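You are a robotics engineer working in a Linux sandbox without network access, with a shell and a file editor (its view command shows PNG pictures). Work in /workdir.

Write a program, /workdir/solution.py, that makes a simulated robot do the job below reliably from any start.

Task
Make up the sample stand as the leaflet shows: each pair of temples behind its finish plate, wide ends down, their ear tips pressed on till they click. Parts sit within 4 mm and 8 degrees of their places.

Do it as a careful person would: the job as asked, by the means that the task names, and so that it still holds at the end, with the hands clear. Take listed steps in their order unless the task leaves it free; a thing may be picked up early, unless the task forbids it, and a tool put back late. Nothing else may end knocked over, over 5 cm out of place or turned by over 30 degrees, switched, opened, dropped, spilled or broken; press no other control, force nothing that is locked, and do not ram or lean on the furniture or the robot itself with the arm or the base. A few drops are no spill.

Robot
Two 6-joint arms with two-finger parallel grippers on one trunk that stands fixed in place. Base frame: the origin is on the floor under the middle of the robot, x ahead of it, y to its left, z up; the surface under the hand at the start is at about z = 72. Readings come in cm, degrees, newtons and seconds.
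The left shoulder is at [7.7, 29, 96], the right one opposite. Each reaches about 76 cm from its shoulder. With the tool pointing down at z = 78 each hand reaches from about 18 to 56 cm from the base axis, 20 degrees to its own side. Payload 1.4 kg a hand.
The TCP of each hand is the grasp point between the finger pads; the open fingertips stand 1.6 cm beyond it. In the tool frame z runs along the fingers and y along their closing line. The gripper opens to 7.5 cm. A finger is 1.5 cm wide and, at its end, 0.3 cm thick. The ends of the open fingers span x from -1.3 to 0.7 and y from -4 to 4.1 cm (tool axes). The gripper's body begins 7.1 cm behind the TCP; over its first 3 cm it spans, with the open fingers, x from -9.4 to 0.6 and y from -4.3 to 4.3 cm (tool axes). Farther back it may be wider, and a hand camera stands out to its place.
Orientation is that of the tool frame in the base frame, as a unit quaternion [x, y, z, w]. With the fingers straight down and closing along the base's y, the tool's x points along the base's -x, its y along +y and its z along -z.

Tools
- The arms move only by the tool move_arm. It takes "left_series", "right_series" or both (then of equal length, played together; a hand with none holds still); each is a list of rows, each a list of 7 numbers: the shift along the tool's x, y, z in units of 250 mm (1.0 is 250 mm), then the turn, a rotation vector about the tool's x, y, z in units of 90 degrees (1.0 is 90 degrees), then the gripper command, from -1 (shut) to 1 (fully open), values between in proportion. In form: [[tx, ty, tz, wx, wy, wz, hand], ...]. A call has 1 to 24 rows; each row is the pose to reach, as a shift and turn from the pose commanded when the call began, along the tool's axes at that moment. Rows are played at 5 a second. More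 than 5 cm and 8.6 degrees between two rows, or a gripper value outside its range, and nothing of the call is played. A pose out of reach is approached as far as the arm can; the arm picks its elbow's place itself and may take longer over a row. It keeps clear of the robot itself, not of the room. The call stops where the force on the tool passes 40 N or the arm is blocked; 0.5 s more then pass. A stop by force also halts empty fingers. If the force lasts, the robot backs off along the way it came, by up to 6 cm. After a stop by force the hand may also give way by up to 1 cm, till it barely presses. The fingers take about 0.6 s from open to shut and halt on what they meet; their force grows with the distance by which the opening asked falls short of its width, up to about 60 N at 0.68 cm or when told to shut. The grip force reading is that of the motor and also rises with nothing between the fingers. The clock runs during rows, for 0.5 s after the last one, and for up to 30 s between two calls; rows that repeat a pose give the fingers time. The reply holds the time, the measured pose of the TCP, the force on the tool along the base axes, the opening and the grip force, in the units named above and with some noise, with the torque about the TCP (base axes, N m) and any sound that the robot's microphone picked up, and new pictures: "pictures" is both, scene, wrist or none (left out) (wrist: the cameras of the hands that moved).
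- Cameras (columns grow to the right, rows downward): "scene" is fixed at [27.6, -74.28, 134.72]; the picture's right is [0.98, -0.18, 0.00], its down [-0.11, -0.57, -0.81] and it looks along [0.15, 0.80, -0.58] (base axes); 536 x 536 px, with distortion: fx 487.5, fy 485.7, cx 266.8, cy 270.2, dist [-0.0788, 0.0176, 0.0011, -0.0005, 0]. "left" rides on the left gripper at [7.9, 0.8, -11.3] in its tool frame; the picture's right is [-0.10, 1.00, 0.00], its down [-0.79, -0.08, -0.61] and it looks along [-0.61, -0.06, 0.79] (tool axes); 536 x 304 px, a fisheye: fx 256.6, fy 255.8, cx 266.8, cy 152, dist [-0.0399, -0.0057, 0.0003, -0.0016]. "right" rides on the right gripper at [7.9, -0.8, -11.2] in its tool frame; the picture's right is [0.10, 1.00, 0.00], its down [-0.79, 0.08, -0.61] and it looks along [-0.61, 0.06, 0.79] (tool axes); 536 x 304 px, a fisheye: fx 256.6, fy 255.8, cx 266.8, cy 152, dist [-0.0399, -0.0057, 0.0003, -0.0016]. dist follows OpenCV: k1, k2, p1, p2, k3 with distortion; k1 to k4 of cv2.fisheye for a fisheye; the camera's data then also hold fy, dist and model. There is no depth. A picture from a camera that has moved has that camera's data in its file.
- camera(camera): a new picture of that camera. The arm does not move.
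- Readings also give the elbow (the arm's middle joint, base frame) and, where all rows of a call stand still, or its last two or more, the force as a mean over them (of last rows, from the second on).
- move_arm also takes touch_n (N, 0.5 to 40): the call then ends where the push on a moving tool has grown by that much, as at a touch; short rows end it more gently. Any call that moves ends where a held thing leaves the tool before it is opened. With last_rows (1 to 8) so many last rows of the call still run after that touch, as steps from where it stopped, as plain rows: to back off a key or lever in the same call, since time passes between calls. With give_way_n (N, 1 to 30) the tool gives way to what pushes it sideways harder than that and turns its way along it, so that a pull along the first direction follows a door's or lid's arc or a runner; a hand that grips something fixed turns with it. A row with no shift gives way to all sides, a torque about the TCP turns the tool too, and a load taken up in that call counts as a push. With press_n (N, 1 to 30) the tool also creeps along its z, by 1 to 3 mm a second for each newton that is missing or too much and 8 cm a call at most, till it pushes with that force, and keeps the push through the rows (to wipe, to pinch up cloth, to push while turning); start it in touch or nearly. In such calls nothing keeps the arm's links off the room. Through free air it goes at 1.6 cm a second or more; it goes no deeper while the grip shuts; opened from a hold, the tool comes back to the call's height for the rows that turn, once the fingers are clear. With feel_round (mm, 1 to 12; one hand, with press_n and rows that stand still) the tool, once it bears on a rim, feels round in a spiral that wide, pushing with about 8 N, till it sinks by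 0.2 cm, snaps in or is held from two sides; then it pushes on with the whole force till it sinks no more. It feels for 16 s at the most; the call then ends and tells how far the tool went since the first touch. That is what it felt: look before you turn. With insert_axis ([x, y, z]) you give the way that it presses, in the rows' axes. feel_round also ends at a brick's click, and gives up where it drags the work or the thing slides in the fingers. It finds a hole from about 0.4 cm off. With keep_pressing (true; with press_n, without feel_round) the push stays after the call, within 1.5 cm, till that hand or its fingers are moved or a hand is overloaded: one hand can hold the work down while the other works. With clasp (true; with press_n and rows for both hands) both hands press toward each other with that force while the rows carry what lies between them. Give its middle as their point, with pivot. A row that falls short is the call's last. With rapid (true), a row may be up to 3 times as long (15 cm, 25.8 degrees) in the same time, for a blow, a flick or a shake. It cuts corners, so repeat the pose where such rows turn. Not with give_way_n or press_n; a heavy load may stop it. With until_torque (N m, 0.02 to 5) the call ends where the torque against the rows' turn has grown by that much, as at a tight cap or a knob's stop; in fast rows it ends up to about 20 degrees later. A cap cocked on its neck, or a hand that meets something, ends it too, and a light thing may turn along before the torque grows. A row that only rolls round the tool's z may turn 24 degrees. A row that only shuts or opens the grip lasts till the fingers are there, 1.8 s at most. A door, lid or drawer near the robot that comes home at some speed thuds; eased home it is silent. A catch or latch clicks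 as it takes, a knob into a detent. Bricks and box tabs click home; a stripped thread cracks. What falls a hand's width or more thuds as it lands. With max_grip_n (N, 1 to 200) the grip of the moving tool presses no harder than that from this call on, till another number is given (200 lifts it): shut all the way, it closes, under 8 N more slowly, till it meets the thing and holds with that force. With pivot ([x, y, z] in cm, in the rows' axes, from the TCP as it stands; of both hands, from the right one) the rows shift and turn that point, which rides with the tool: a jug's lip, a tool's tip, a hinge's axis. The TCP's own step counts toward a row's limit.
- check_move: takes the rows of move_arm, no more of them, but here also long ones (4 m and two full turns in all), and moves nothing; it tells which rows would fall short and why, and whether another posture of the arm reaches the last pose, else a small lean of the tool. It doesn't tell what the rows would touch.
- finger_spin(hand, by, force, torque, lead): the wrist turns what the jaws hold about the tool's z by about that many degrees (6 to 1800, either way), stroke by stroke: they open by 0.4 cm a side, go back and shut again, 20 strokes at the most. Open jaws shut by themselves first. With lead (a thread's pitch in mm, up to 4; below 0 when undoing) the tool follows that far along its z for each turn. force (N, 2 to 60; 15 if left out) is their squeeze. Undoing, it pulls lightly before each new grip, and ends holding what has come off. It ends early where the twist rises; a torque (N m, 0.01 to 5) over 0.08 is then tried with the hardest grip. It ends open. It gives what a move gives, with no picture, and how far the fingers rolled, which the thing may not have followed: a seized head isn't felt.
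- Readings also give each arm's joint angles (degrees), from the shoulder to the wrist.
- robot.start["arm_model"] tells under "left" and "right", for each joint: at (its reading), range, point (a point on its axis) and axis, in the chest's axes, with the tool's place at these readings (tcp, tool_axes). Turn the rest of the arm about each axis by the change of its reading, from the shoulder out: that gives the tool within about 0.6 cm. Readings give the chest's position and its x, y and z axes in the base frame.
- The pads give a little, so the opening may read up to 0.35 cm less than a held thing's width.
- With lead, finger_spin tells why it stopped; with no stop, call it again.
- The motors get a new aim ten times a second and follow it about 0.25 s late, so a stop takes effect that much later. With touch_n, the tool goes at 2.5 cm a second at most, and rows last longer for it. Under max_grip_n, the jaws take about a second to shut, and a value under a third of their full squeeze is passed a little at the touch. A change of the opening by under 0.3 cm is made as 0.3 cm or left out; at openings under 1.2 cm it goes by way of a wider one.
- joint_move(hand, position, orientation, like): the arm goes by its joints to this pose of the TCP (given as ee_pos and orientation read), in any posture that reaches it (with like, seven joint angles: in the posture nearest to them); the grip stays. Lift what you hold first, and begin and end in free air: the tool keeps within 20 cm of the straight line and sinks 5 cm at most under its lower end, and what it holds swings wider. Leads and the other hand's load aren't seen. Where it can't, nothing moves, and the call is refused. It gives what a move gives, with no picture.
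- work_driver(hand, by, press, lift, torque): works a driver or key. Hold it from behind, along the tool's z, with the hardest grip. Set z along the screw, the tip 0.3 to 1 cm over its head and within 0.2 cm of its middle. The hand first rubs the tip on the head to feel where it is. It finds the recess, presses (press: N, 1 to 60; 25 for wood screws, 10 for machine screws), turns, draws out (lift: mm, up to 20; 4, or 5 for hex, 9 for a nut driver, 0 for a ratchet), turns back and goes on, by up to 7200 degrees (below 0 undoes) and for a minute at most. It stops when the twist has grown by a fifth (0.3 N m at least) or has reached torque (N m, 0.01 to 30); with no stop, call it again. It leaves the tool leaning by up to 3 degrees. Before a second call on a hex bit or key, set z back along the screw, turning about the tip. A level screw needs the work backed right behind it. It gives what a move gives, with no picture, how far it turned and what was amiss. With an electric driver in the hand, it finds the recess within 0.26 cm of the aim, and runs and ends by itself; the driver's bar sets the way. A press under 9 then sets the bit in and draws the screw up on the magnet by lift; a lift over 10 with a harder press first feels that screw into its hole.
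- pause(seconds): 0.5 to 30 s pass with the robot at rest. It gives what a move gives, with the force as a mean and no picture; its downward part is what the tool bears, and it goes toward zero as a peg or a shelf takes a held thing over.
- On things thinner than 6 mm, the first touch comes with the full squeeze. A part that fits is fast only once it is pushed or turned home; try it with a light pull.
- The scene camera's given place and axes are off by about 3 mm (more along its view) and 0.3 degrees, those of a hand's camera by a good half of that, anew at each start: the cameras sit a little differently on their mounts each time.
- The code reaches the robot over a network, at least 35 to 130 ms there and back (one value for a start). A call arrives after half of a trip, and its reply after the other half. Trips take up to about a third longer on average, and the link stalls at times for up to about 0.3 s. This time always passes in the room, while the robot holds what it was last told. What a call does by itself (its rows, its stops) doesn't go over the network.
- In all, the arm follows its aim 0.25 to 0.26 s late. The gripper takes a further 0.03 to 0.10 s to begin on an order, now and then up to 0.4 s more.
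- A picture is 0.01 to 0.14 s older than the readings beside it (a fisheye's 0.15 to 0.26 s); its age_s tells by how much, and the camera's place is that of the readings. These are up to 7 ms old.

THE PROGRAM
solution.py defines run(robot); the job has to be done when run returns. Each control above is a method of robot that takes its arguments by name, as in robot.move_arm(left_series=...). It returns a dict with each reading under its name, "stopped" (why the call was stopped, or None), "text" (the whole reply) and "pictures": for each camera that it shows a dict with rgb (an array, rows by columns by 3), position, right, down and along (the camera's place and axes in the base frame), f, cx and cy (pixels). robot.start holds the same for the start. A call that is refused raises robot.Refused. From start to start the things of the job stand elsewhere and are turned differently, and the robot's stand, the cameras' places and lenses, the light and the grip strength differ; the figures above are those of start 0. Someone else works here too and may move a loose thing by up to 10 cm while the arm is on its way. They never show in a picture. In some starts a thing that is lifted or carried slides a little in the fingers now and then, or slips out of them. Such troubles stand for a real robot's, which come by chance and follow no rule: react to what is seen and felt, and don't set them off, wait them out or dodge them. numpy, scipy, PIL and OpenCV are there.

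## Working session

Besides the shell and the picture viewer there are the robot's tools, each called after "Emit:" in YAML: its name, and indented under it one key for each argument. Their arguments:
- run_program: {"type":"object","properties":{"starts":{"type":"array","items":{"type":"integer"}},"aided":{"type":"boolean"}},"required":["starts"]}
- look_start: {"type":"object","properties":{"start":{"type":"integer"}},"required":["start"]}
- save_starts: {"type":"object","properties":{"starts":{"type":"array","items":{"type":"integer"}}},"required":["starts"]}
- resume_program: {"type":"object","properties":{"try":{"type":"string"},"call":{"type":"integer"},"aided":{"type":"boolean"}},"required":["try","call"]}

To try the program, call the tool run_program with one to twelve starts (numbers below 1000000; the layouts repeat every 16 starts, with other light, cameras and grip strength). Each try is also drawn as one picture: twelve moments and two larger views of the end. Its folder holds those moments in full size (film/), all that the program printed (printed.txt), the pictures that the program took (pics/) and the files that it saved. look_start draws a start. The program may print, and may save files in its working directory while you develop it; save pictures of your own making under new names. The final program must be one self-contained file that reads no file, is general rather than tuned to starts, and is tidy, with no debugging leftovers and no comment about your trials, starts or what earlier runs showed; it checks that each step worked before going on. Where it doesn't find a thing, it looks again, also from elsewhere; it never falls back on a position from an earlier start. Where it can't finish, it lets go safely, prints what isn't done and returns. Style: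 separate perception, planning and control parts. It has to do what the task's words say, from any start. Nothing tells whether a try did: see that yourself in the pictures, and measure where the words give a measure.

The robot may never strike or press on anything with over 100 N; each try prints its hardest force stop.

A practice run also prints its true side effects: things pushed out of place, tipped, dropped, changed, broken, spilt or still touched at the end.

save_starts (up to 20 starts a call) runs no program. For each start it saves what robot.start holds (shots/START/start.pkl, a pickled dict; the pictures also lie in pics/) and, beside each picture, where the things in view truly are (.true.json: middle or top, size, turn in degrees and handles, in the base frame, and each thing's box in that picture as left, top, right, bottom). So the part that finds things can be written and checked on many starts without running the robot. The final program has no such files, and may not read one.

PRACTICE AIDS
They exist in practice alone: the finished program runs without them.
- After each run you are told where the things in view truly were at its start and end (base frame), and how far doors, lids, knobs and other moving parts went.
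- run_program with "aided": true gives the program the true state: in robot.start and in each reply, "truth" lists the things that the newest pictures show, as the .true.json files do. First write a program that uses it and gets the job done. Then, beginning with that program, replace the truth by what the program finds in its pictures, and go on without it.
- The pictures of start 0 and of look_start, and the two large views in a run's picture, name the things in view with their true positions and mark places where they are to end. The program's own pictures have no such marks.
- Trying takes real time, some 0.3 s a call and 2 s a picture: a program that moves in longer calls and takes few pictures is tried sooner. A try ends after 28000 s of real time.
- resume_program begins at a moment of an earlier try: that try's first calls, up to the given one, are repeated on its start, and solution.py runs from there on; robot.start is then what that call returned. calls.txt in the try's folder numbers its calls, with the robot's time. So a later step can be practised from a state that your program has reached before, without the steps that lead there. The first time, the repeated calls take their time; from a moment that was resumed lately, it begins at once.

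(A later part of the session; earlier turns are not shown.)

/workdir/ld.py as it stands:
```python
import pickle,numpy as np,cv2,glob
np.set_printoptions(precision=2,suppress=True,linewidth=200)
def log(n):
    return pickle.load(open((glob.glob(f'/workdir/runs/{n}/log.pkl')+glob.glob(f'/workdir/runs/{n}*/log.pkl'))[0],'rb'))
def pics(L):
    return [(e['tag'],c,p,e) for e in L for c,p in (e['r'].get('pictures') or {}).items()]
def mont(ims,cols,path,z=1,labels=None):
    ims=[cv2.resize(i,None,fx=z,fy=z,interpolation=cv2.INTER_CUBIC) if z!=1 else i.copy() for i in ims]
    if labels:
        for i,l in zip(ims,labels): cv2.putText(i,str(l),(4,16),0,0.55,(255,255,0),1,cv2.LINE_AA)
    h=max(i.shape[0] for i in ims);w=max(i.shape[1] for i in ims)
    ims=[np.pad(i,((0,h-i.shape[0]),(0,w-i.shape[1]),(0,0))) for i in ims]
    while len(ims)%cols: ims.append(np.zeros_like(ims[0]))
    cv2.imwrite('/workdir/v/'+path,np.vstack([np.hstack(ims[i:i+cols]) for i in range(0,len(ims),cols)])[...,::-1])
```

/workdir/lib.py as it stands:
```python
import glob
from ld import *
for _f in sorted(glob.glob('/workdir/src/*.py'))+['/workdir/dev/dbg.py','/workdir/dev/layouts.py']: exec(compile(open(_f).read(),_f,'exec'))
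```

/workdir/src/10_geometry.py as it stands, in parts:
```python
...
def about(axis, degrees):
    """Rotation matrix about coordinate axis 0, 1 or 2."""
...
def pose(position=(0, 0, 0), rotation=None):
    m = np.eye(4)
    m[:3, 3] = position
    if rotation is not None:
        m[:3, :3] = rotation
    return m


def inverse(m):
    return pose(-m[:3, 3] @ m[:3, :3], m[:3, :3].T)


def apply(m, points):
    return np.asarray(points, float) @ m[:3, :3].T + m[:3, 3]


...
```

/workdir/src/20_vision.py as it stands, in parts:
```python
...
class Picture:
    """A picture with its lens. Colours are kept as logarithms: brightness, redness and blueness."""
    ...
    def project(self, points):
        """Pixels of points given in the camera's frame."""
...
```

Emit:
run_program:
  starts: [21,22,25,11,4,26]
  aided: true

```text
start 21: the program ran to its end; ended at 16 s after 14 calls; force stops 0; side effects: none; picture: runs/018_start21/film.png
truly, at the start (base frame, cm): sample stand middle [64.0, 3.4, 73.9], turned -85.0 degrees; gold finish plate middle [69.2, -20.5, 74.8], turned -115.0 degrees; gold temple middle [50.4, 22.3, 78.4], turned -75.0 degrees; gold temple middle [47.4, 18.1, 78.4], turned -75.0 degrees; nickel finish plate middle [65.6, -18.8, 74.8], turned -115.0 degrees; nickel temple middle [46.0, 24.4, 78.4], turned -75.0 degrees; nickel temple middle [52.1, 16.1, 78.4], turned -75.0 degrees; copper finish plate middle [66.9, -25.3, 74.8], turned -115.0 degrees; copper temple middle [48.2, 15.1, 78.4], turned -75.0 degrees; copper temple middle [49.5, 25.4, 78.4], turned -75.0 degrees; black finish plate middle [63.3, -23.6, 74.8], turned -115.0 degrees; black temple middle [51.2, 19.2, 78.4], turned -75.0 degrees; black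 temple middle [46.9, 21.3, 78.4], turned -75.0 degrees; brown ear tip middle [42.6, -16.8, 76.0], turned -98.0 degrees; brown ear tip middle [46.1, -20.5, 76.0], turned -98.0 degrees; blue ear tip middle [47.0, -14.2, 76.0], turned -98.0 degrees
truly, at the end (base frame, cm): sample stand middle [64.0, 3.4, 73.9], turned -85.0 degrees; gold finish plate middle [69.2, -20.5, 74.8], turned -115.0 degrees; gold temple middle [50.4, 22.3, 78.4], turned -75.0 degrees; gold temple middle [47.4, 18.1, 78.4], turned -75.0 degrees; nickel finish plate middle [65.6, -18.8, 74.8], turned -115.0 degrees; nickel temple middle [46.0, 24.4, 78.4], turned -75.0 degrees; nickel temple middle [52.1, 16.1, 78.4], turned -75.0 degrees; copper finish plate middle [66.9, -25.3, 74.8], turned -115.0 degrees; copper temple middle [48.2, 15.1, 78.4], turned -75.0 degrees; copper temple middle [49.5, 25.4, 78.4], turned -75.0 degrees; black finish plate middle [63.3, -23.6, 74.8], turned -115.0 degrees; black temple middle [51.2, 19.2, 78.4], turned -75.0 degrees; black temple middle [46.9, 21.3, 78.4], turned -75.0 degrees; brown ear tip middle [42.6, -16.8, 76.0], turned -98.0 degrees; brown ear tip middle [46.1, -20.5, 76.0], turned -98.0 degrees; blue ear tip middle [47.0, -14.2, 76.0], turned -98.0 degrees

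start 22: the program ran to its end; ended at 15 s after 14 calls; force stops 0; side effects: none; picture: runs/018_start22/film.png
truly, at the start (base frame, cm): sample stand middle [41.4, 1.5, 73.9], turned 163.0 degrees; gold finish plate middle [53.1, -15.8, 74.8], turned -90.0 degrees; gold temple middle [51.1, 25.8, 78.4], turned -94.0 degrees; gold temple middle [46.9, 22.8, 78.4], turned -94.0 degrees; nickel finish plate middle [49.1, -15.8, 74.8], turned -90.0 degrees; nickel temple middle [47.7, 29.2, 78.4], turned -94.0 degrees; nickel temple middle [50.7, 19.4, 78.4], turned -94.0 degrees; copper finish plate middle [53.1, -21.2, 74.8], turned -90.0 degrees; copper temple middle [46.7, 19.6, 78.4], turned -94.0 degrees; copper temple middle [51.3, 29.0, 78.4], turned -94.0 degrees; black finish plate middle [49.1, -21.2, 74.8], turned -90.0 degrees; black temple middle [50.9, 22.6, 78.4], turned -94.0 degrees; black temple middle [47.5, 26.0, 78.4], turned -94.0 degrees; brown ear tip middle [35.3, -16.1, 76.0], turned -78.0 degrees; brown ear tip middle [39.9, -18.4, 76.0], turned -78.0 degrees; blue ear tip middle [38.5, -12.2, 76.0], turned -78.0 degrees
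truly, at the end (base frame, cm): sample stand middle [41.4, 1.5, 73.9], turned 163.0 degrees; gold finish plate middle [53.1, -15.8, 74.8], turned -90.0 degrees; gold temple middle [51.1, 25.8, 78.4], turned -94.0 degrees; gold temple middle [46.9, 22.8, 78.4], turned -94.0 degrees; nickel finish plate middle [49.1, -15.8, 74.8], turned -90.0 degrees; nickel temple middle [47.7, 29.2, 78.4], turned -94.0 degrees; nickel temple middle [50.7, 19.4, 78.4], turned -94.0 degrees; copper finish plate middle [53.1, -21.2, 74.8], turned -90.0 degrees; copper temple middle [46.7, 19.6, 78.4], turned -94.0 degrees; copper temple middle [51.3, 29.0, 78.4], turned -94.0 degrees; black finish plate middle [49.1, -21.2, 74.8], turned -90.0 degrees; black temple middle [50.9, 22.6, 78.4], turned -94.0 degrees; black temple middle [47.5, 26.0, 78.4], turned -94.0 degrees; brown ear tip middle [35.3, -16.1, 76.0], turned -78.0 degrees; brown ear tip middle [39.9, -18.4, 76.0], turned -78.0 degrees; blue ear tip middle [38.5, -12.2, 76.0], turned -78.0 degrees

start 25: the program ran to its end; ended at 16 s after 14 calls; force stops 0; side effects: none; picture: runs/018_start25/film.png
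truly, at the start (base frame, cm): sample stand middle [51.6, 12.2, 73.9], turned 52.0 degrees; gold finish plate middle [64.5, -9.6, 74.8], turned -77.0 degrees; gold temple middle [59.8, 37.8, 78.4], turned -104.0 degrees; gold temple middle [55.1, 35.6, 78.4], turned -104.0 degrees; nickel finish plate middle [60.6, -10.5, 74.8], turned -77.0 degrees; nickel temple middle [57.0, 41.7, 78.4], turned -104.0 degrees; nickel temple middle [58.2, 31.5, 78.4], turned -104.0 degrees; copper finish plate middle [65.7, -14.9, 74.8], turned -77.0 degrees; copper temple middle [54.4, 32.5, 78.4], turned -104.0 degrees; copper temple middle [60.5, 40.9, 78.4], turned -104.0 degrees; black finish plate middle [61.8, -15.8, 74.8], turned -77.0 degrees; black temple middle [59.0, 34.6, 78.4], turned -104.0 degrees; black temple middle [56.2, 38.6, 78.4], turned -104.0 degrees; brown ear tip middle [44.9, -10.5, 76.0], turned -103.0 degrees; brown ear tip middle [48.1, -14.5, 76.0], turned -103.0 degrees; blue ear tip middle [49.5, -8.3, 76.0], turned -103.0 degrees
truly, at the end (base frame, cm): sample stand middle [51.6, 12.2, 73.9], turned 52.0 degrees; gold finish plate middle [64.5, -9.6, 74.8], turned -77.0 degrees; gold temple middle [59.8, 37.8, 78.4], turned -104.0 degrees; gold temple middle [55.1, 35.6, 78.4], turned -104.0 degrees; nickel finish plate middle [60.6, -10.5, 74.8], turned -77.0 degrees; nickel temple middle [57.0, 41.7, 78.4], turned -104.0 degrees; nickel temple middle [58.2, 31.5, 78.4], turned -104.0 degrees; copper finish plate middle [65.7, -14.9, 74.8], turned -77.0 degrees; copper temple middle [54.4, 32.5, 78.4], turned -104.0 degrees; copper temple middle [60.5, 40.9, 78.4], turned -104.0 degrees; black finish plate middle [61.8, -15.8, 74.8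], turned -77.0 degrees; black temple middle [59.0, 34.6, 78.4], turned -104.0 degrees; black temple middle [56.2, 38.6, 78.4], turned -104.0 degrees; brown ear tip middle [44.9, -10.5, 76.0], turned -103.0 degrees; brown ear tip middle [48.1, -14.5, 76.0], turned -103.0 degrees; blue ear tip middle [49.5, -8.3, 76.0], turned -103.0 degrees

start 11: the program ran to its end; ended at 15 s after 14 calls; force stops 0; side effects: none; picture: runs/018_start11/film.png
truly, at the start (base frame, cm): sample stand middle [43.9, -3.6, 73.9], turned -83.0 degrees; gold finish plate middle [48.1, -26.6, 74.8], turned -92.0 degrees; gold temple middle [40.4, 24.3, 78.4], turned -101.0 degrees; gold temple middle [35.9, 21.9, 78.4], turned -101.0 degrees; nickel finish plate middle [44.1, -26.5, 74.8], turned -92.0 degrees; nickel temple middle [37.5, 28.1, 78.4], turned -101.0 degrees; nickel temple middle [39.2, 18.0, 78.4], turned -101.0 degrees; copper finish plate middle [47.9, -32.0, 74.8], turned -92.0 degrees; copper temple middle [35.3, 18.7, 78.4], turned -101.0 degrees; copper temple middle [41.0, 27.4, 78.4], turned -101.0 degrees; black finish plate middle [43.9, -31.9, 74.8], turned -92.0 degrees; black temple middle [39.8, 21.1, 78.4], turned -101.0 degrees; black temple middle [36.9, 25.0, 78.4], turned -101.0 degrees; brown ear tip middle [25.8, -18.4, 76.0], turned -61.0 degrees; brown ear tip middle [30.8, -19.2, 76.0], turned -61.0 degrees; blue ear tip middle [27.7, -13.6, 76.0], turned -61.0 degrees
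truly, at the end (base frame, cm): sample stand middle [43.9, -3.6, 73.9], turned -83.0 degrees; gold finish plate middle [48.1, -26.6, 74.8], turned -92.0 degrees; gold temple middle [40.4, 24.3, 78.4], turned -101.0 degrees; gold temple middle [35.9, 21.9, 78.4], turned -101.0 degrees; nickel finish plate middle [44.1, -26.5, 74.8], turned -92.0 degrees; nickel temple middle [37.5, 28.1, 78.4], turned -101.0 degrees; nickel temple middle [39.2, 18.0, 78.4], turned -101.0 degrees; copper finish plate middle [47.9, -32.0, 74.8], turned -92.0 degrees; copper temple middle [35.3, 18.7, 78.4], turned -101.0 degrees; copper temple middle [41.0, 27.4, 78.4], turned -101.0 degrees; black finish plate middle [43.9, -31.9, 74.8], turned -92.0 degrees; black temple middle [39.8, 21.1, 78.4], turned -101.0 degrees; black temple middle [36.9, 25.0, 78.4], turned -101.0 degrees; brown ear tip middle [25.8, -18.4, 76.0], turned -61.0 degrees; brown ear tip middle [30.8, -19.2, 76.0], turned -61.0 degrees; blue ear tip middle [27.7, -13.6, 76.0], turned -61.0 degrees

start 4: the program ran to its end; ended at 16 s after 14 calls; force stops 0; side effects: none; picture: runs/018_start4/film.png
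truly, at the start (base frame, cm): sample stand middle [52.0, -3.5, 73.9], turned -103.0 degrees; gold finish plate middle [63.9, -25.4, 74.8], turned -84.0 degrees; gold temple middle [49.7, 21.9, 78.4], turned -121.0 degrees; gold temple middle [44.6, 21.2, 78.4], turned -121.0 degrees; nickel finish plate middle [59.9, -25.9, 74.8], turned -84.0 degrees; nickel temple middle [48.2, 26.5, 78.4], turned -121.0 degrees; nickel temple middle [46.4, 16.4, 78.4], turned -121.0 degrees; copper finish plate middle [64.5, -30.8, 74.8], turned -84.0 degrees; copper temple middle [42.9, 18.5, 78.4], turned -121.0 degrees; copper temple middle [51.4, 24.6, 78.4], turned -121.0 degrees; black finish plate middle [60.5, -31.2, 74.8], turned -84.0 degrees; black temple middle [48.0, 19.1, 78.4], turned -121.0 degrees; black temple middle [46.6, 23.8, 78.4], turned -121.0 degrees; brown ear tip middle [42.3, -26.9, 76.0], turned -113.0 degrees; brown ear tip middle [44.7, -31.4, 76.0], turned -113.0 degrees; blue ear tip middle [47.2, -25.5, 76.0], turned -113.0 degrees
truly, at the end (base frame, cm): sample stand middle [52.0, -3.5, 73.9], turned -103.0 degrees; gold finish plate middle [63.9, -25.4, 74.8], turned -84.0 degrees; gold temple middle [49.7, 21.9, 78.4], turned -121.0 degrees; gold temple middle [44.6, 21.2, 78.4], turned -121.0 degrees; nickel finish plate middle [59.9, -25.9, 74.8], turned -84.0 degrees; nickel temple middle [48.2, 26.5, 78.4], turned -121.0 degrees; nickel temple middle [46.4, 16.4, 78.4], turned -121.0 degrees; copper finish plate middle [64.5, -30.8, 74.8], turned -84.0 degrees; copper temple middle [42.9, 18.5, 78.4], turned -121.0 degrees; copper temple middle [51.4, 24.6, 78.4], turned -121.0 degrees; black finish plate middle [60.5, -31.2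, 74.8], turned -84.0 degrees; black temple middle [48.0, 19.1, 78.4], turned -121.0 degrees; black temple middle [46.6, 23.8, 78.4], turned -121.0 degrees; brown ear tip middle [42.3, -26.9, 76.0], turned -113.0 degrees; brown ear tip middle [44.7, -31.4, 76.0], turned -113.0 degrees; blue ear tip middle [47.2, -25.5, 76.0], turned -113.0 degrees

start 26: the program ran to its end; ended at 15 s after 14 calls; force stops 0; side effects: none; picture: runs/018_start26/film.png
truly, at the start (base frame, cm): sample stand middle [48.1, 7.1, 73.9], turned -47.0 degrees; gold finish plate middle [58.1, -13.7, 74.8], turned -88.0 degrees; gold temple middle [46.7, 32.1, 78.4], turned -106.0 degrees; nickel finish plate middle [54.1, -13.9, 74.8], turned -88.0 degrees; nickel temple middle [48.8, 38.2, 78.4], turned -106.0 degrees; nickel temple middle [49.7, 28.0, 78.4], turned -106.0 degrees; copper finish plate middle [58.2, -19.1, 74.8], turned -88.0 degrees; copper temple middle [45.8, 29.1, 78.4], turned -106.0 degrees; copper temple middle [52.3, 37.2, 78.4], turned -106.0 degrees; black finish plate middle [54.2, -19.3, 74.8], turned -88.0 degrees; black temple middle [50.5, 31.0, 78.4], turned -106.0 degrees; black temple middle [47.9, 35.1, 78.4], turned -106.0 degrees; brown ear tip middle [39.1, -15.5, 76.0], turned -118.0 degrees; brown ear tip middle [41.2, -20.2, 76.0], turned -118.0 degrees; blue ear tip middle [44.2, -14.6, 76.0], turned -118.0 degrees; blue ear tip middle [36.1, -21.2, 76.0], turned -118.0 degrees
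truly, at the end (base frame, cm): sample stand middle [48.1, 7.1, 73.9], turned -47.0 degrees; gold finish plate middle [58.1, -13.7, 74.8], turned -88.0 degrees; gold temple middle [51.4, 34.1, 78.4], turned -106.0 degrees; gold temple middle [46.7, 32.1, 78.4], turned -106.0 degrees; nickel finish plate middle [54.1, -13.9, 74.8], turned -88.0 degrees; nickel temple middle [48.8, 38.2, 78.4], turned -106.0 degrees; nickel temple middle [49.7, 28.0, 78.4], turned -106.0 degrees; copper finish plate middle [58.2, -19.1, 74.8], turned -88.0 degrees; copper temple middle [45.8, 29.1, 78.4], turned -106.0 degrees; copper temple middle [52.3, 37.2, 78.4], turned -106.0 degrees; black finish plate middle [54.2, -19.3, 74.8], turned -88.0 degrees; black temple middle [50.5, 31.0, 78.4], turned -106.0 degrees; black temple middle [47.9, 35.1, 78.4], turned -106.0 degrees; brown ear tip middle [39.1, -15.5, 76.0], turned -118.0 degrees; brown ear tip middle [41.2, -20.2, 76.0], turned -118.0 degrees; blue ear tip middle [44.2, -14.6, 76.0], turned -118.0 degrees
```

```bash
cd /workdir
python - <<'EOF'
from ld import *
ims=[];lab=[]
for s in (25,11):
    for t,c,p,e in pics(log('018_start%d'%s))[3:]: ims.append(p['rgb'][::-1,::-1]);lab.append(f'{s} {c} {t}')
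mont(ims,3,'a.png',.95,lab)
EOF
```

```text
(no output)
```

View /workdir/v/a.png

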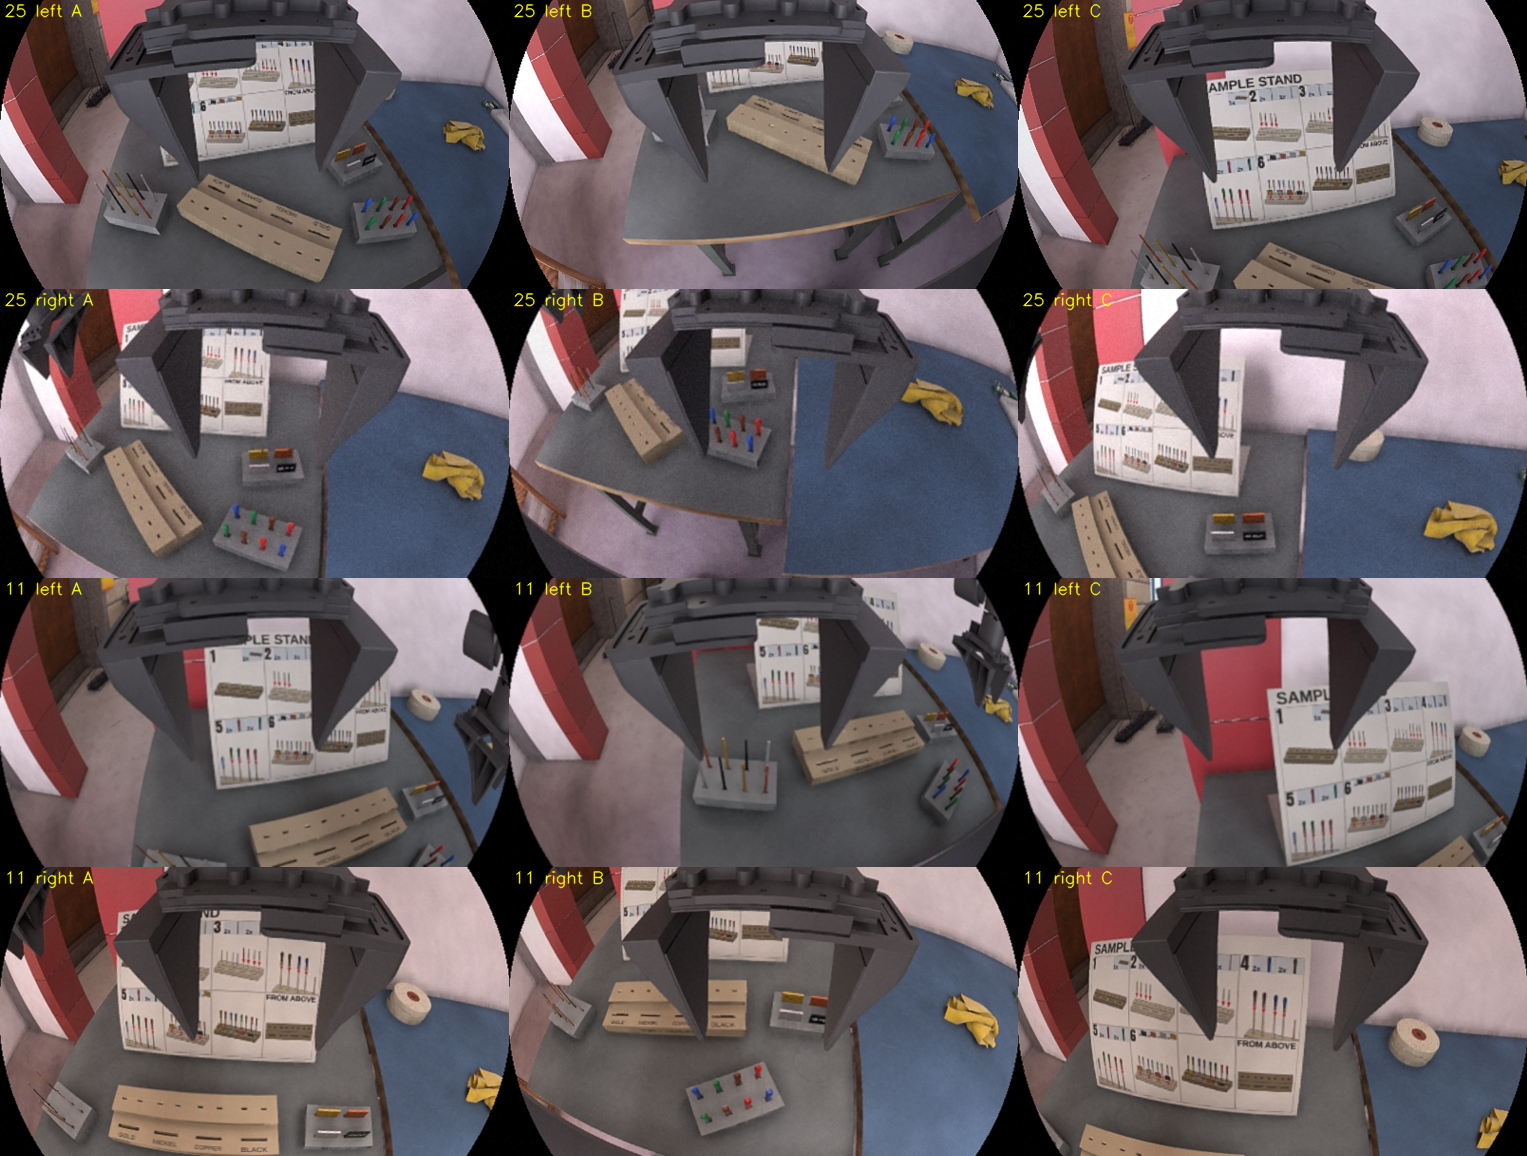

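```bash
cd /workdir && python - <<'EOF'
from lib import *
from scipy.optimize import least_squares
for s,off,C in ((8,(964,0),[(1273,75),(1418,121),(1243,165),(1372,209)]),(25,(0,482),[(90,617),(227,588),(122,702),(242,676)]),(2,(0,0),[(20,151),(175,96),(69,232),(202,181)])):
    p=[x for x in pics(log('009_start%d'%s)) if x[0]=='scene'][0][2];P=Picture('scene',p);uv=(np.array(C)-off)/.9
    def res(v):
        T=pose((v[0],v[1],72),about(2,v[2]));w,h,l=v[3:6];up=np.array([0,np.sin(np.radians(l)),np.cos(np.radians(l))])*h
        pts=np.array([(-w/2,0,0.3),(w/2,0,0.3)]);pts=np.vstack([pts+up,pts])
        return (P.project(apply(inverse(P.stated_pose),apply(T,pts)))-uv).ravel()
    r=least_squares(res,[70,0,-90,42,30,30]);print(s,r.x,r.fun)
EOF
```

```text
8 [ 80.27  -8.38 -77.89  43.59  29.31  39.6 ] [-0.85 -0.73 -0.48  0.23  1.21  0.01  0.27  0.52]
25 [ 72.95  11.71 -88.1   42.26  30.52  32.13] [ 0.45 -0.34  0.76  0.06 -0.38  0.98 -1.01 -0.67]
2 [ 70.36  10.59 -94.28  42.81  29.79  30.87] [ 0.17  0.46 -0.17 -0.48 -0.19 -0.5   0.19  0.51]
```

```bash
cd /workdir && df -h . | tail -1; du -sh runs; ls runs/017_start3/pics | head -8; ls runs/016_start3/pics | tail -4; python - <<'EOF'
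from ld import *
L=log('016_start3');e=L[184];p=list(e['r']['pictures'].values())[0];print(e['call'],e['kw'],[k for k in p])
import glob
for f in sorted(glob.glob('runs/016_start3/pics/*.png'))[-4:]: print(f,(cv2.imread(f)[...,::-1].shape==p['rgb'].shape) and np.abs(cv2.imread(f)[...,::-1].astype(int)-p['rgb']).max())
EOF
grep -o "fell short[^\"]\{0,200\}" -r runs/*/printed.txt | head -3; grep -h -i "short" runs/*/printed.txt | head -3 | cut -c1-400
```

```text
/dev/vda        252G  2.1G   80G   3% /
613M	runs
188_left.json
188_left.png
192_right.json
192_right.png
193_left.json
193_left.png
196_right.json
196_right.png
212_right.json
212_right.png
213_left.json
213_left.png
camera {'camera': 'right'} ['position', 'right', 'down', 'along', 'f', 'cx', 'cy', 'fy', 'dist', 'model', 'age_s', 'rgb']
runs/016_start3/pics/208_right.png 104
runs/016_start3/pics/209_left.png 252
runs/016_start3/pics/212_right.png 0
runs/016_start3/pics/213_left.png 233
```

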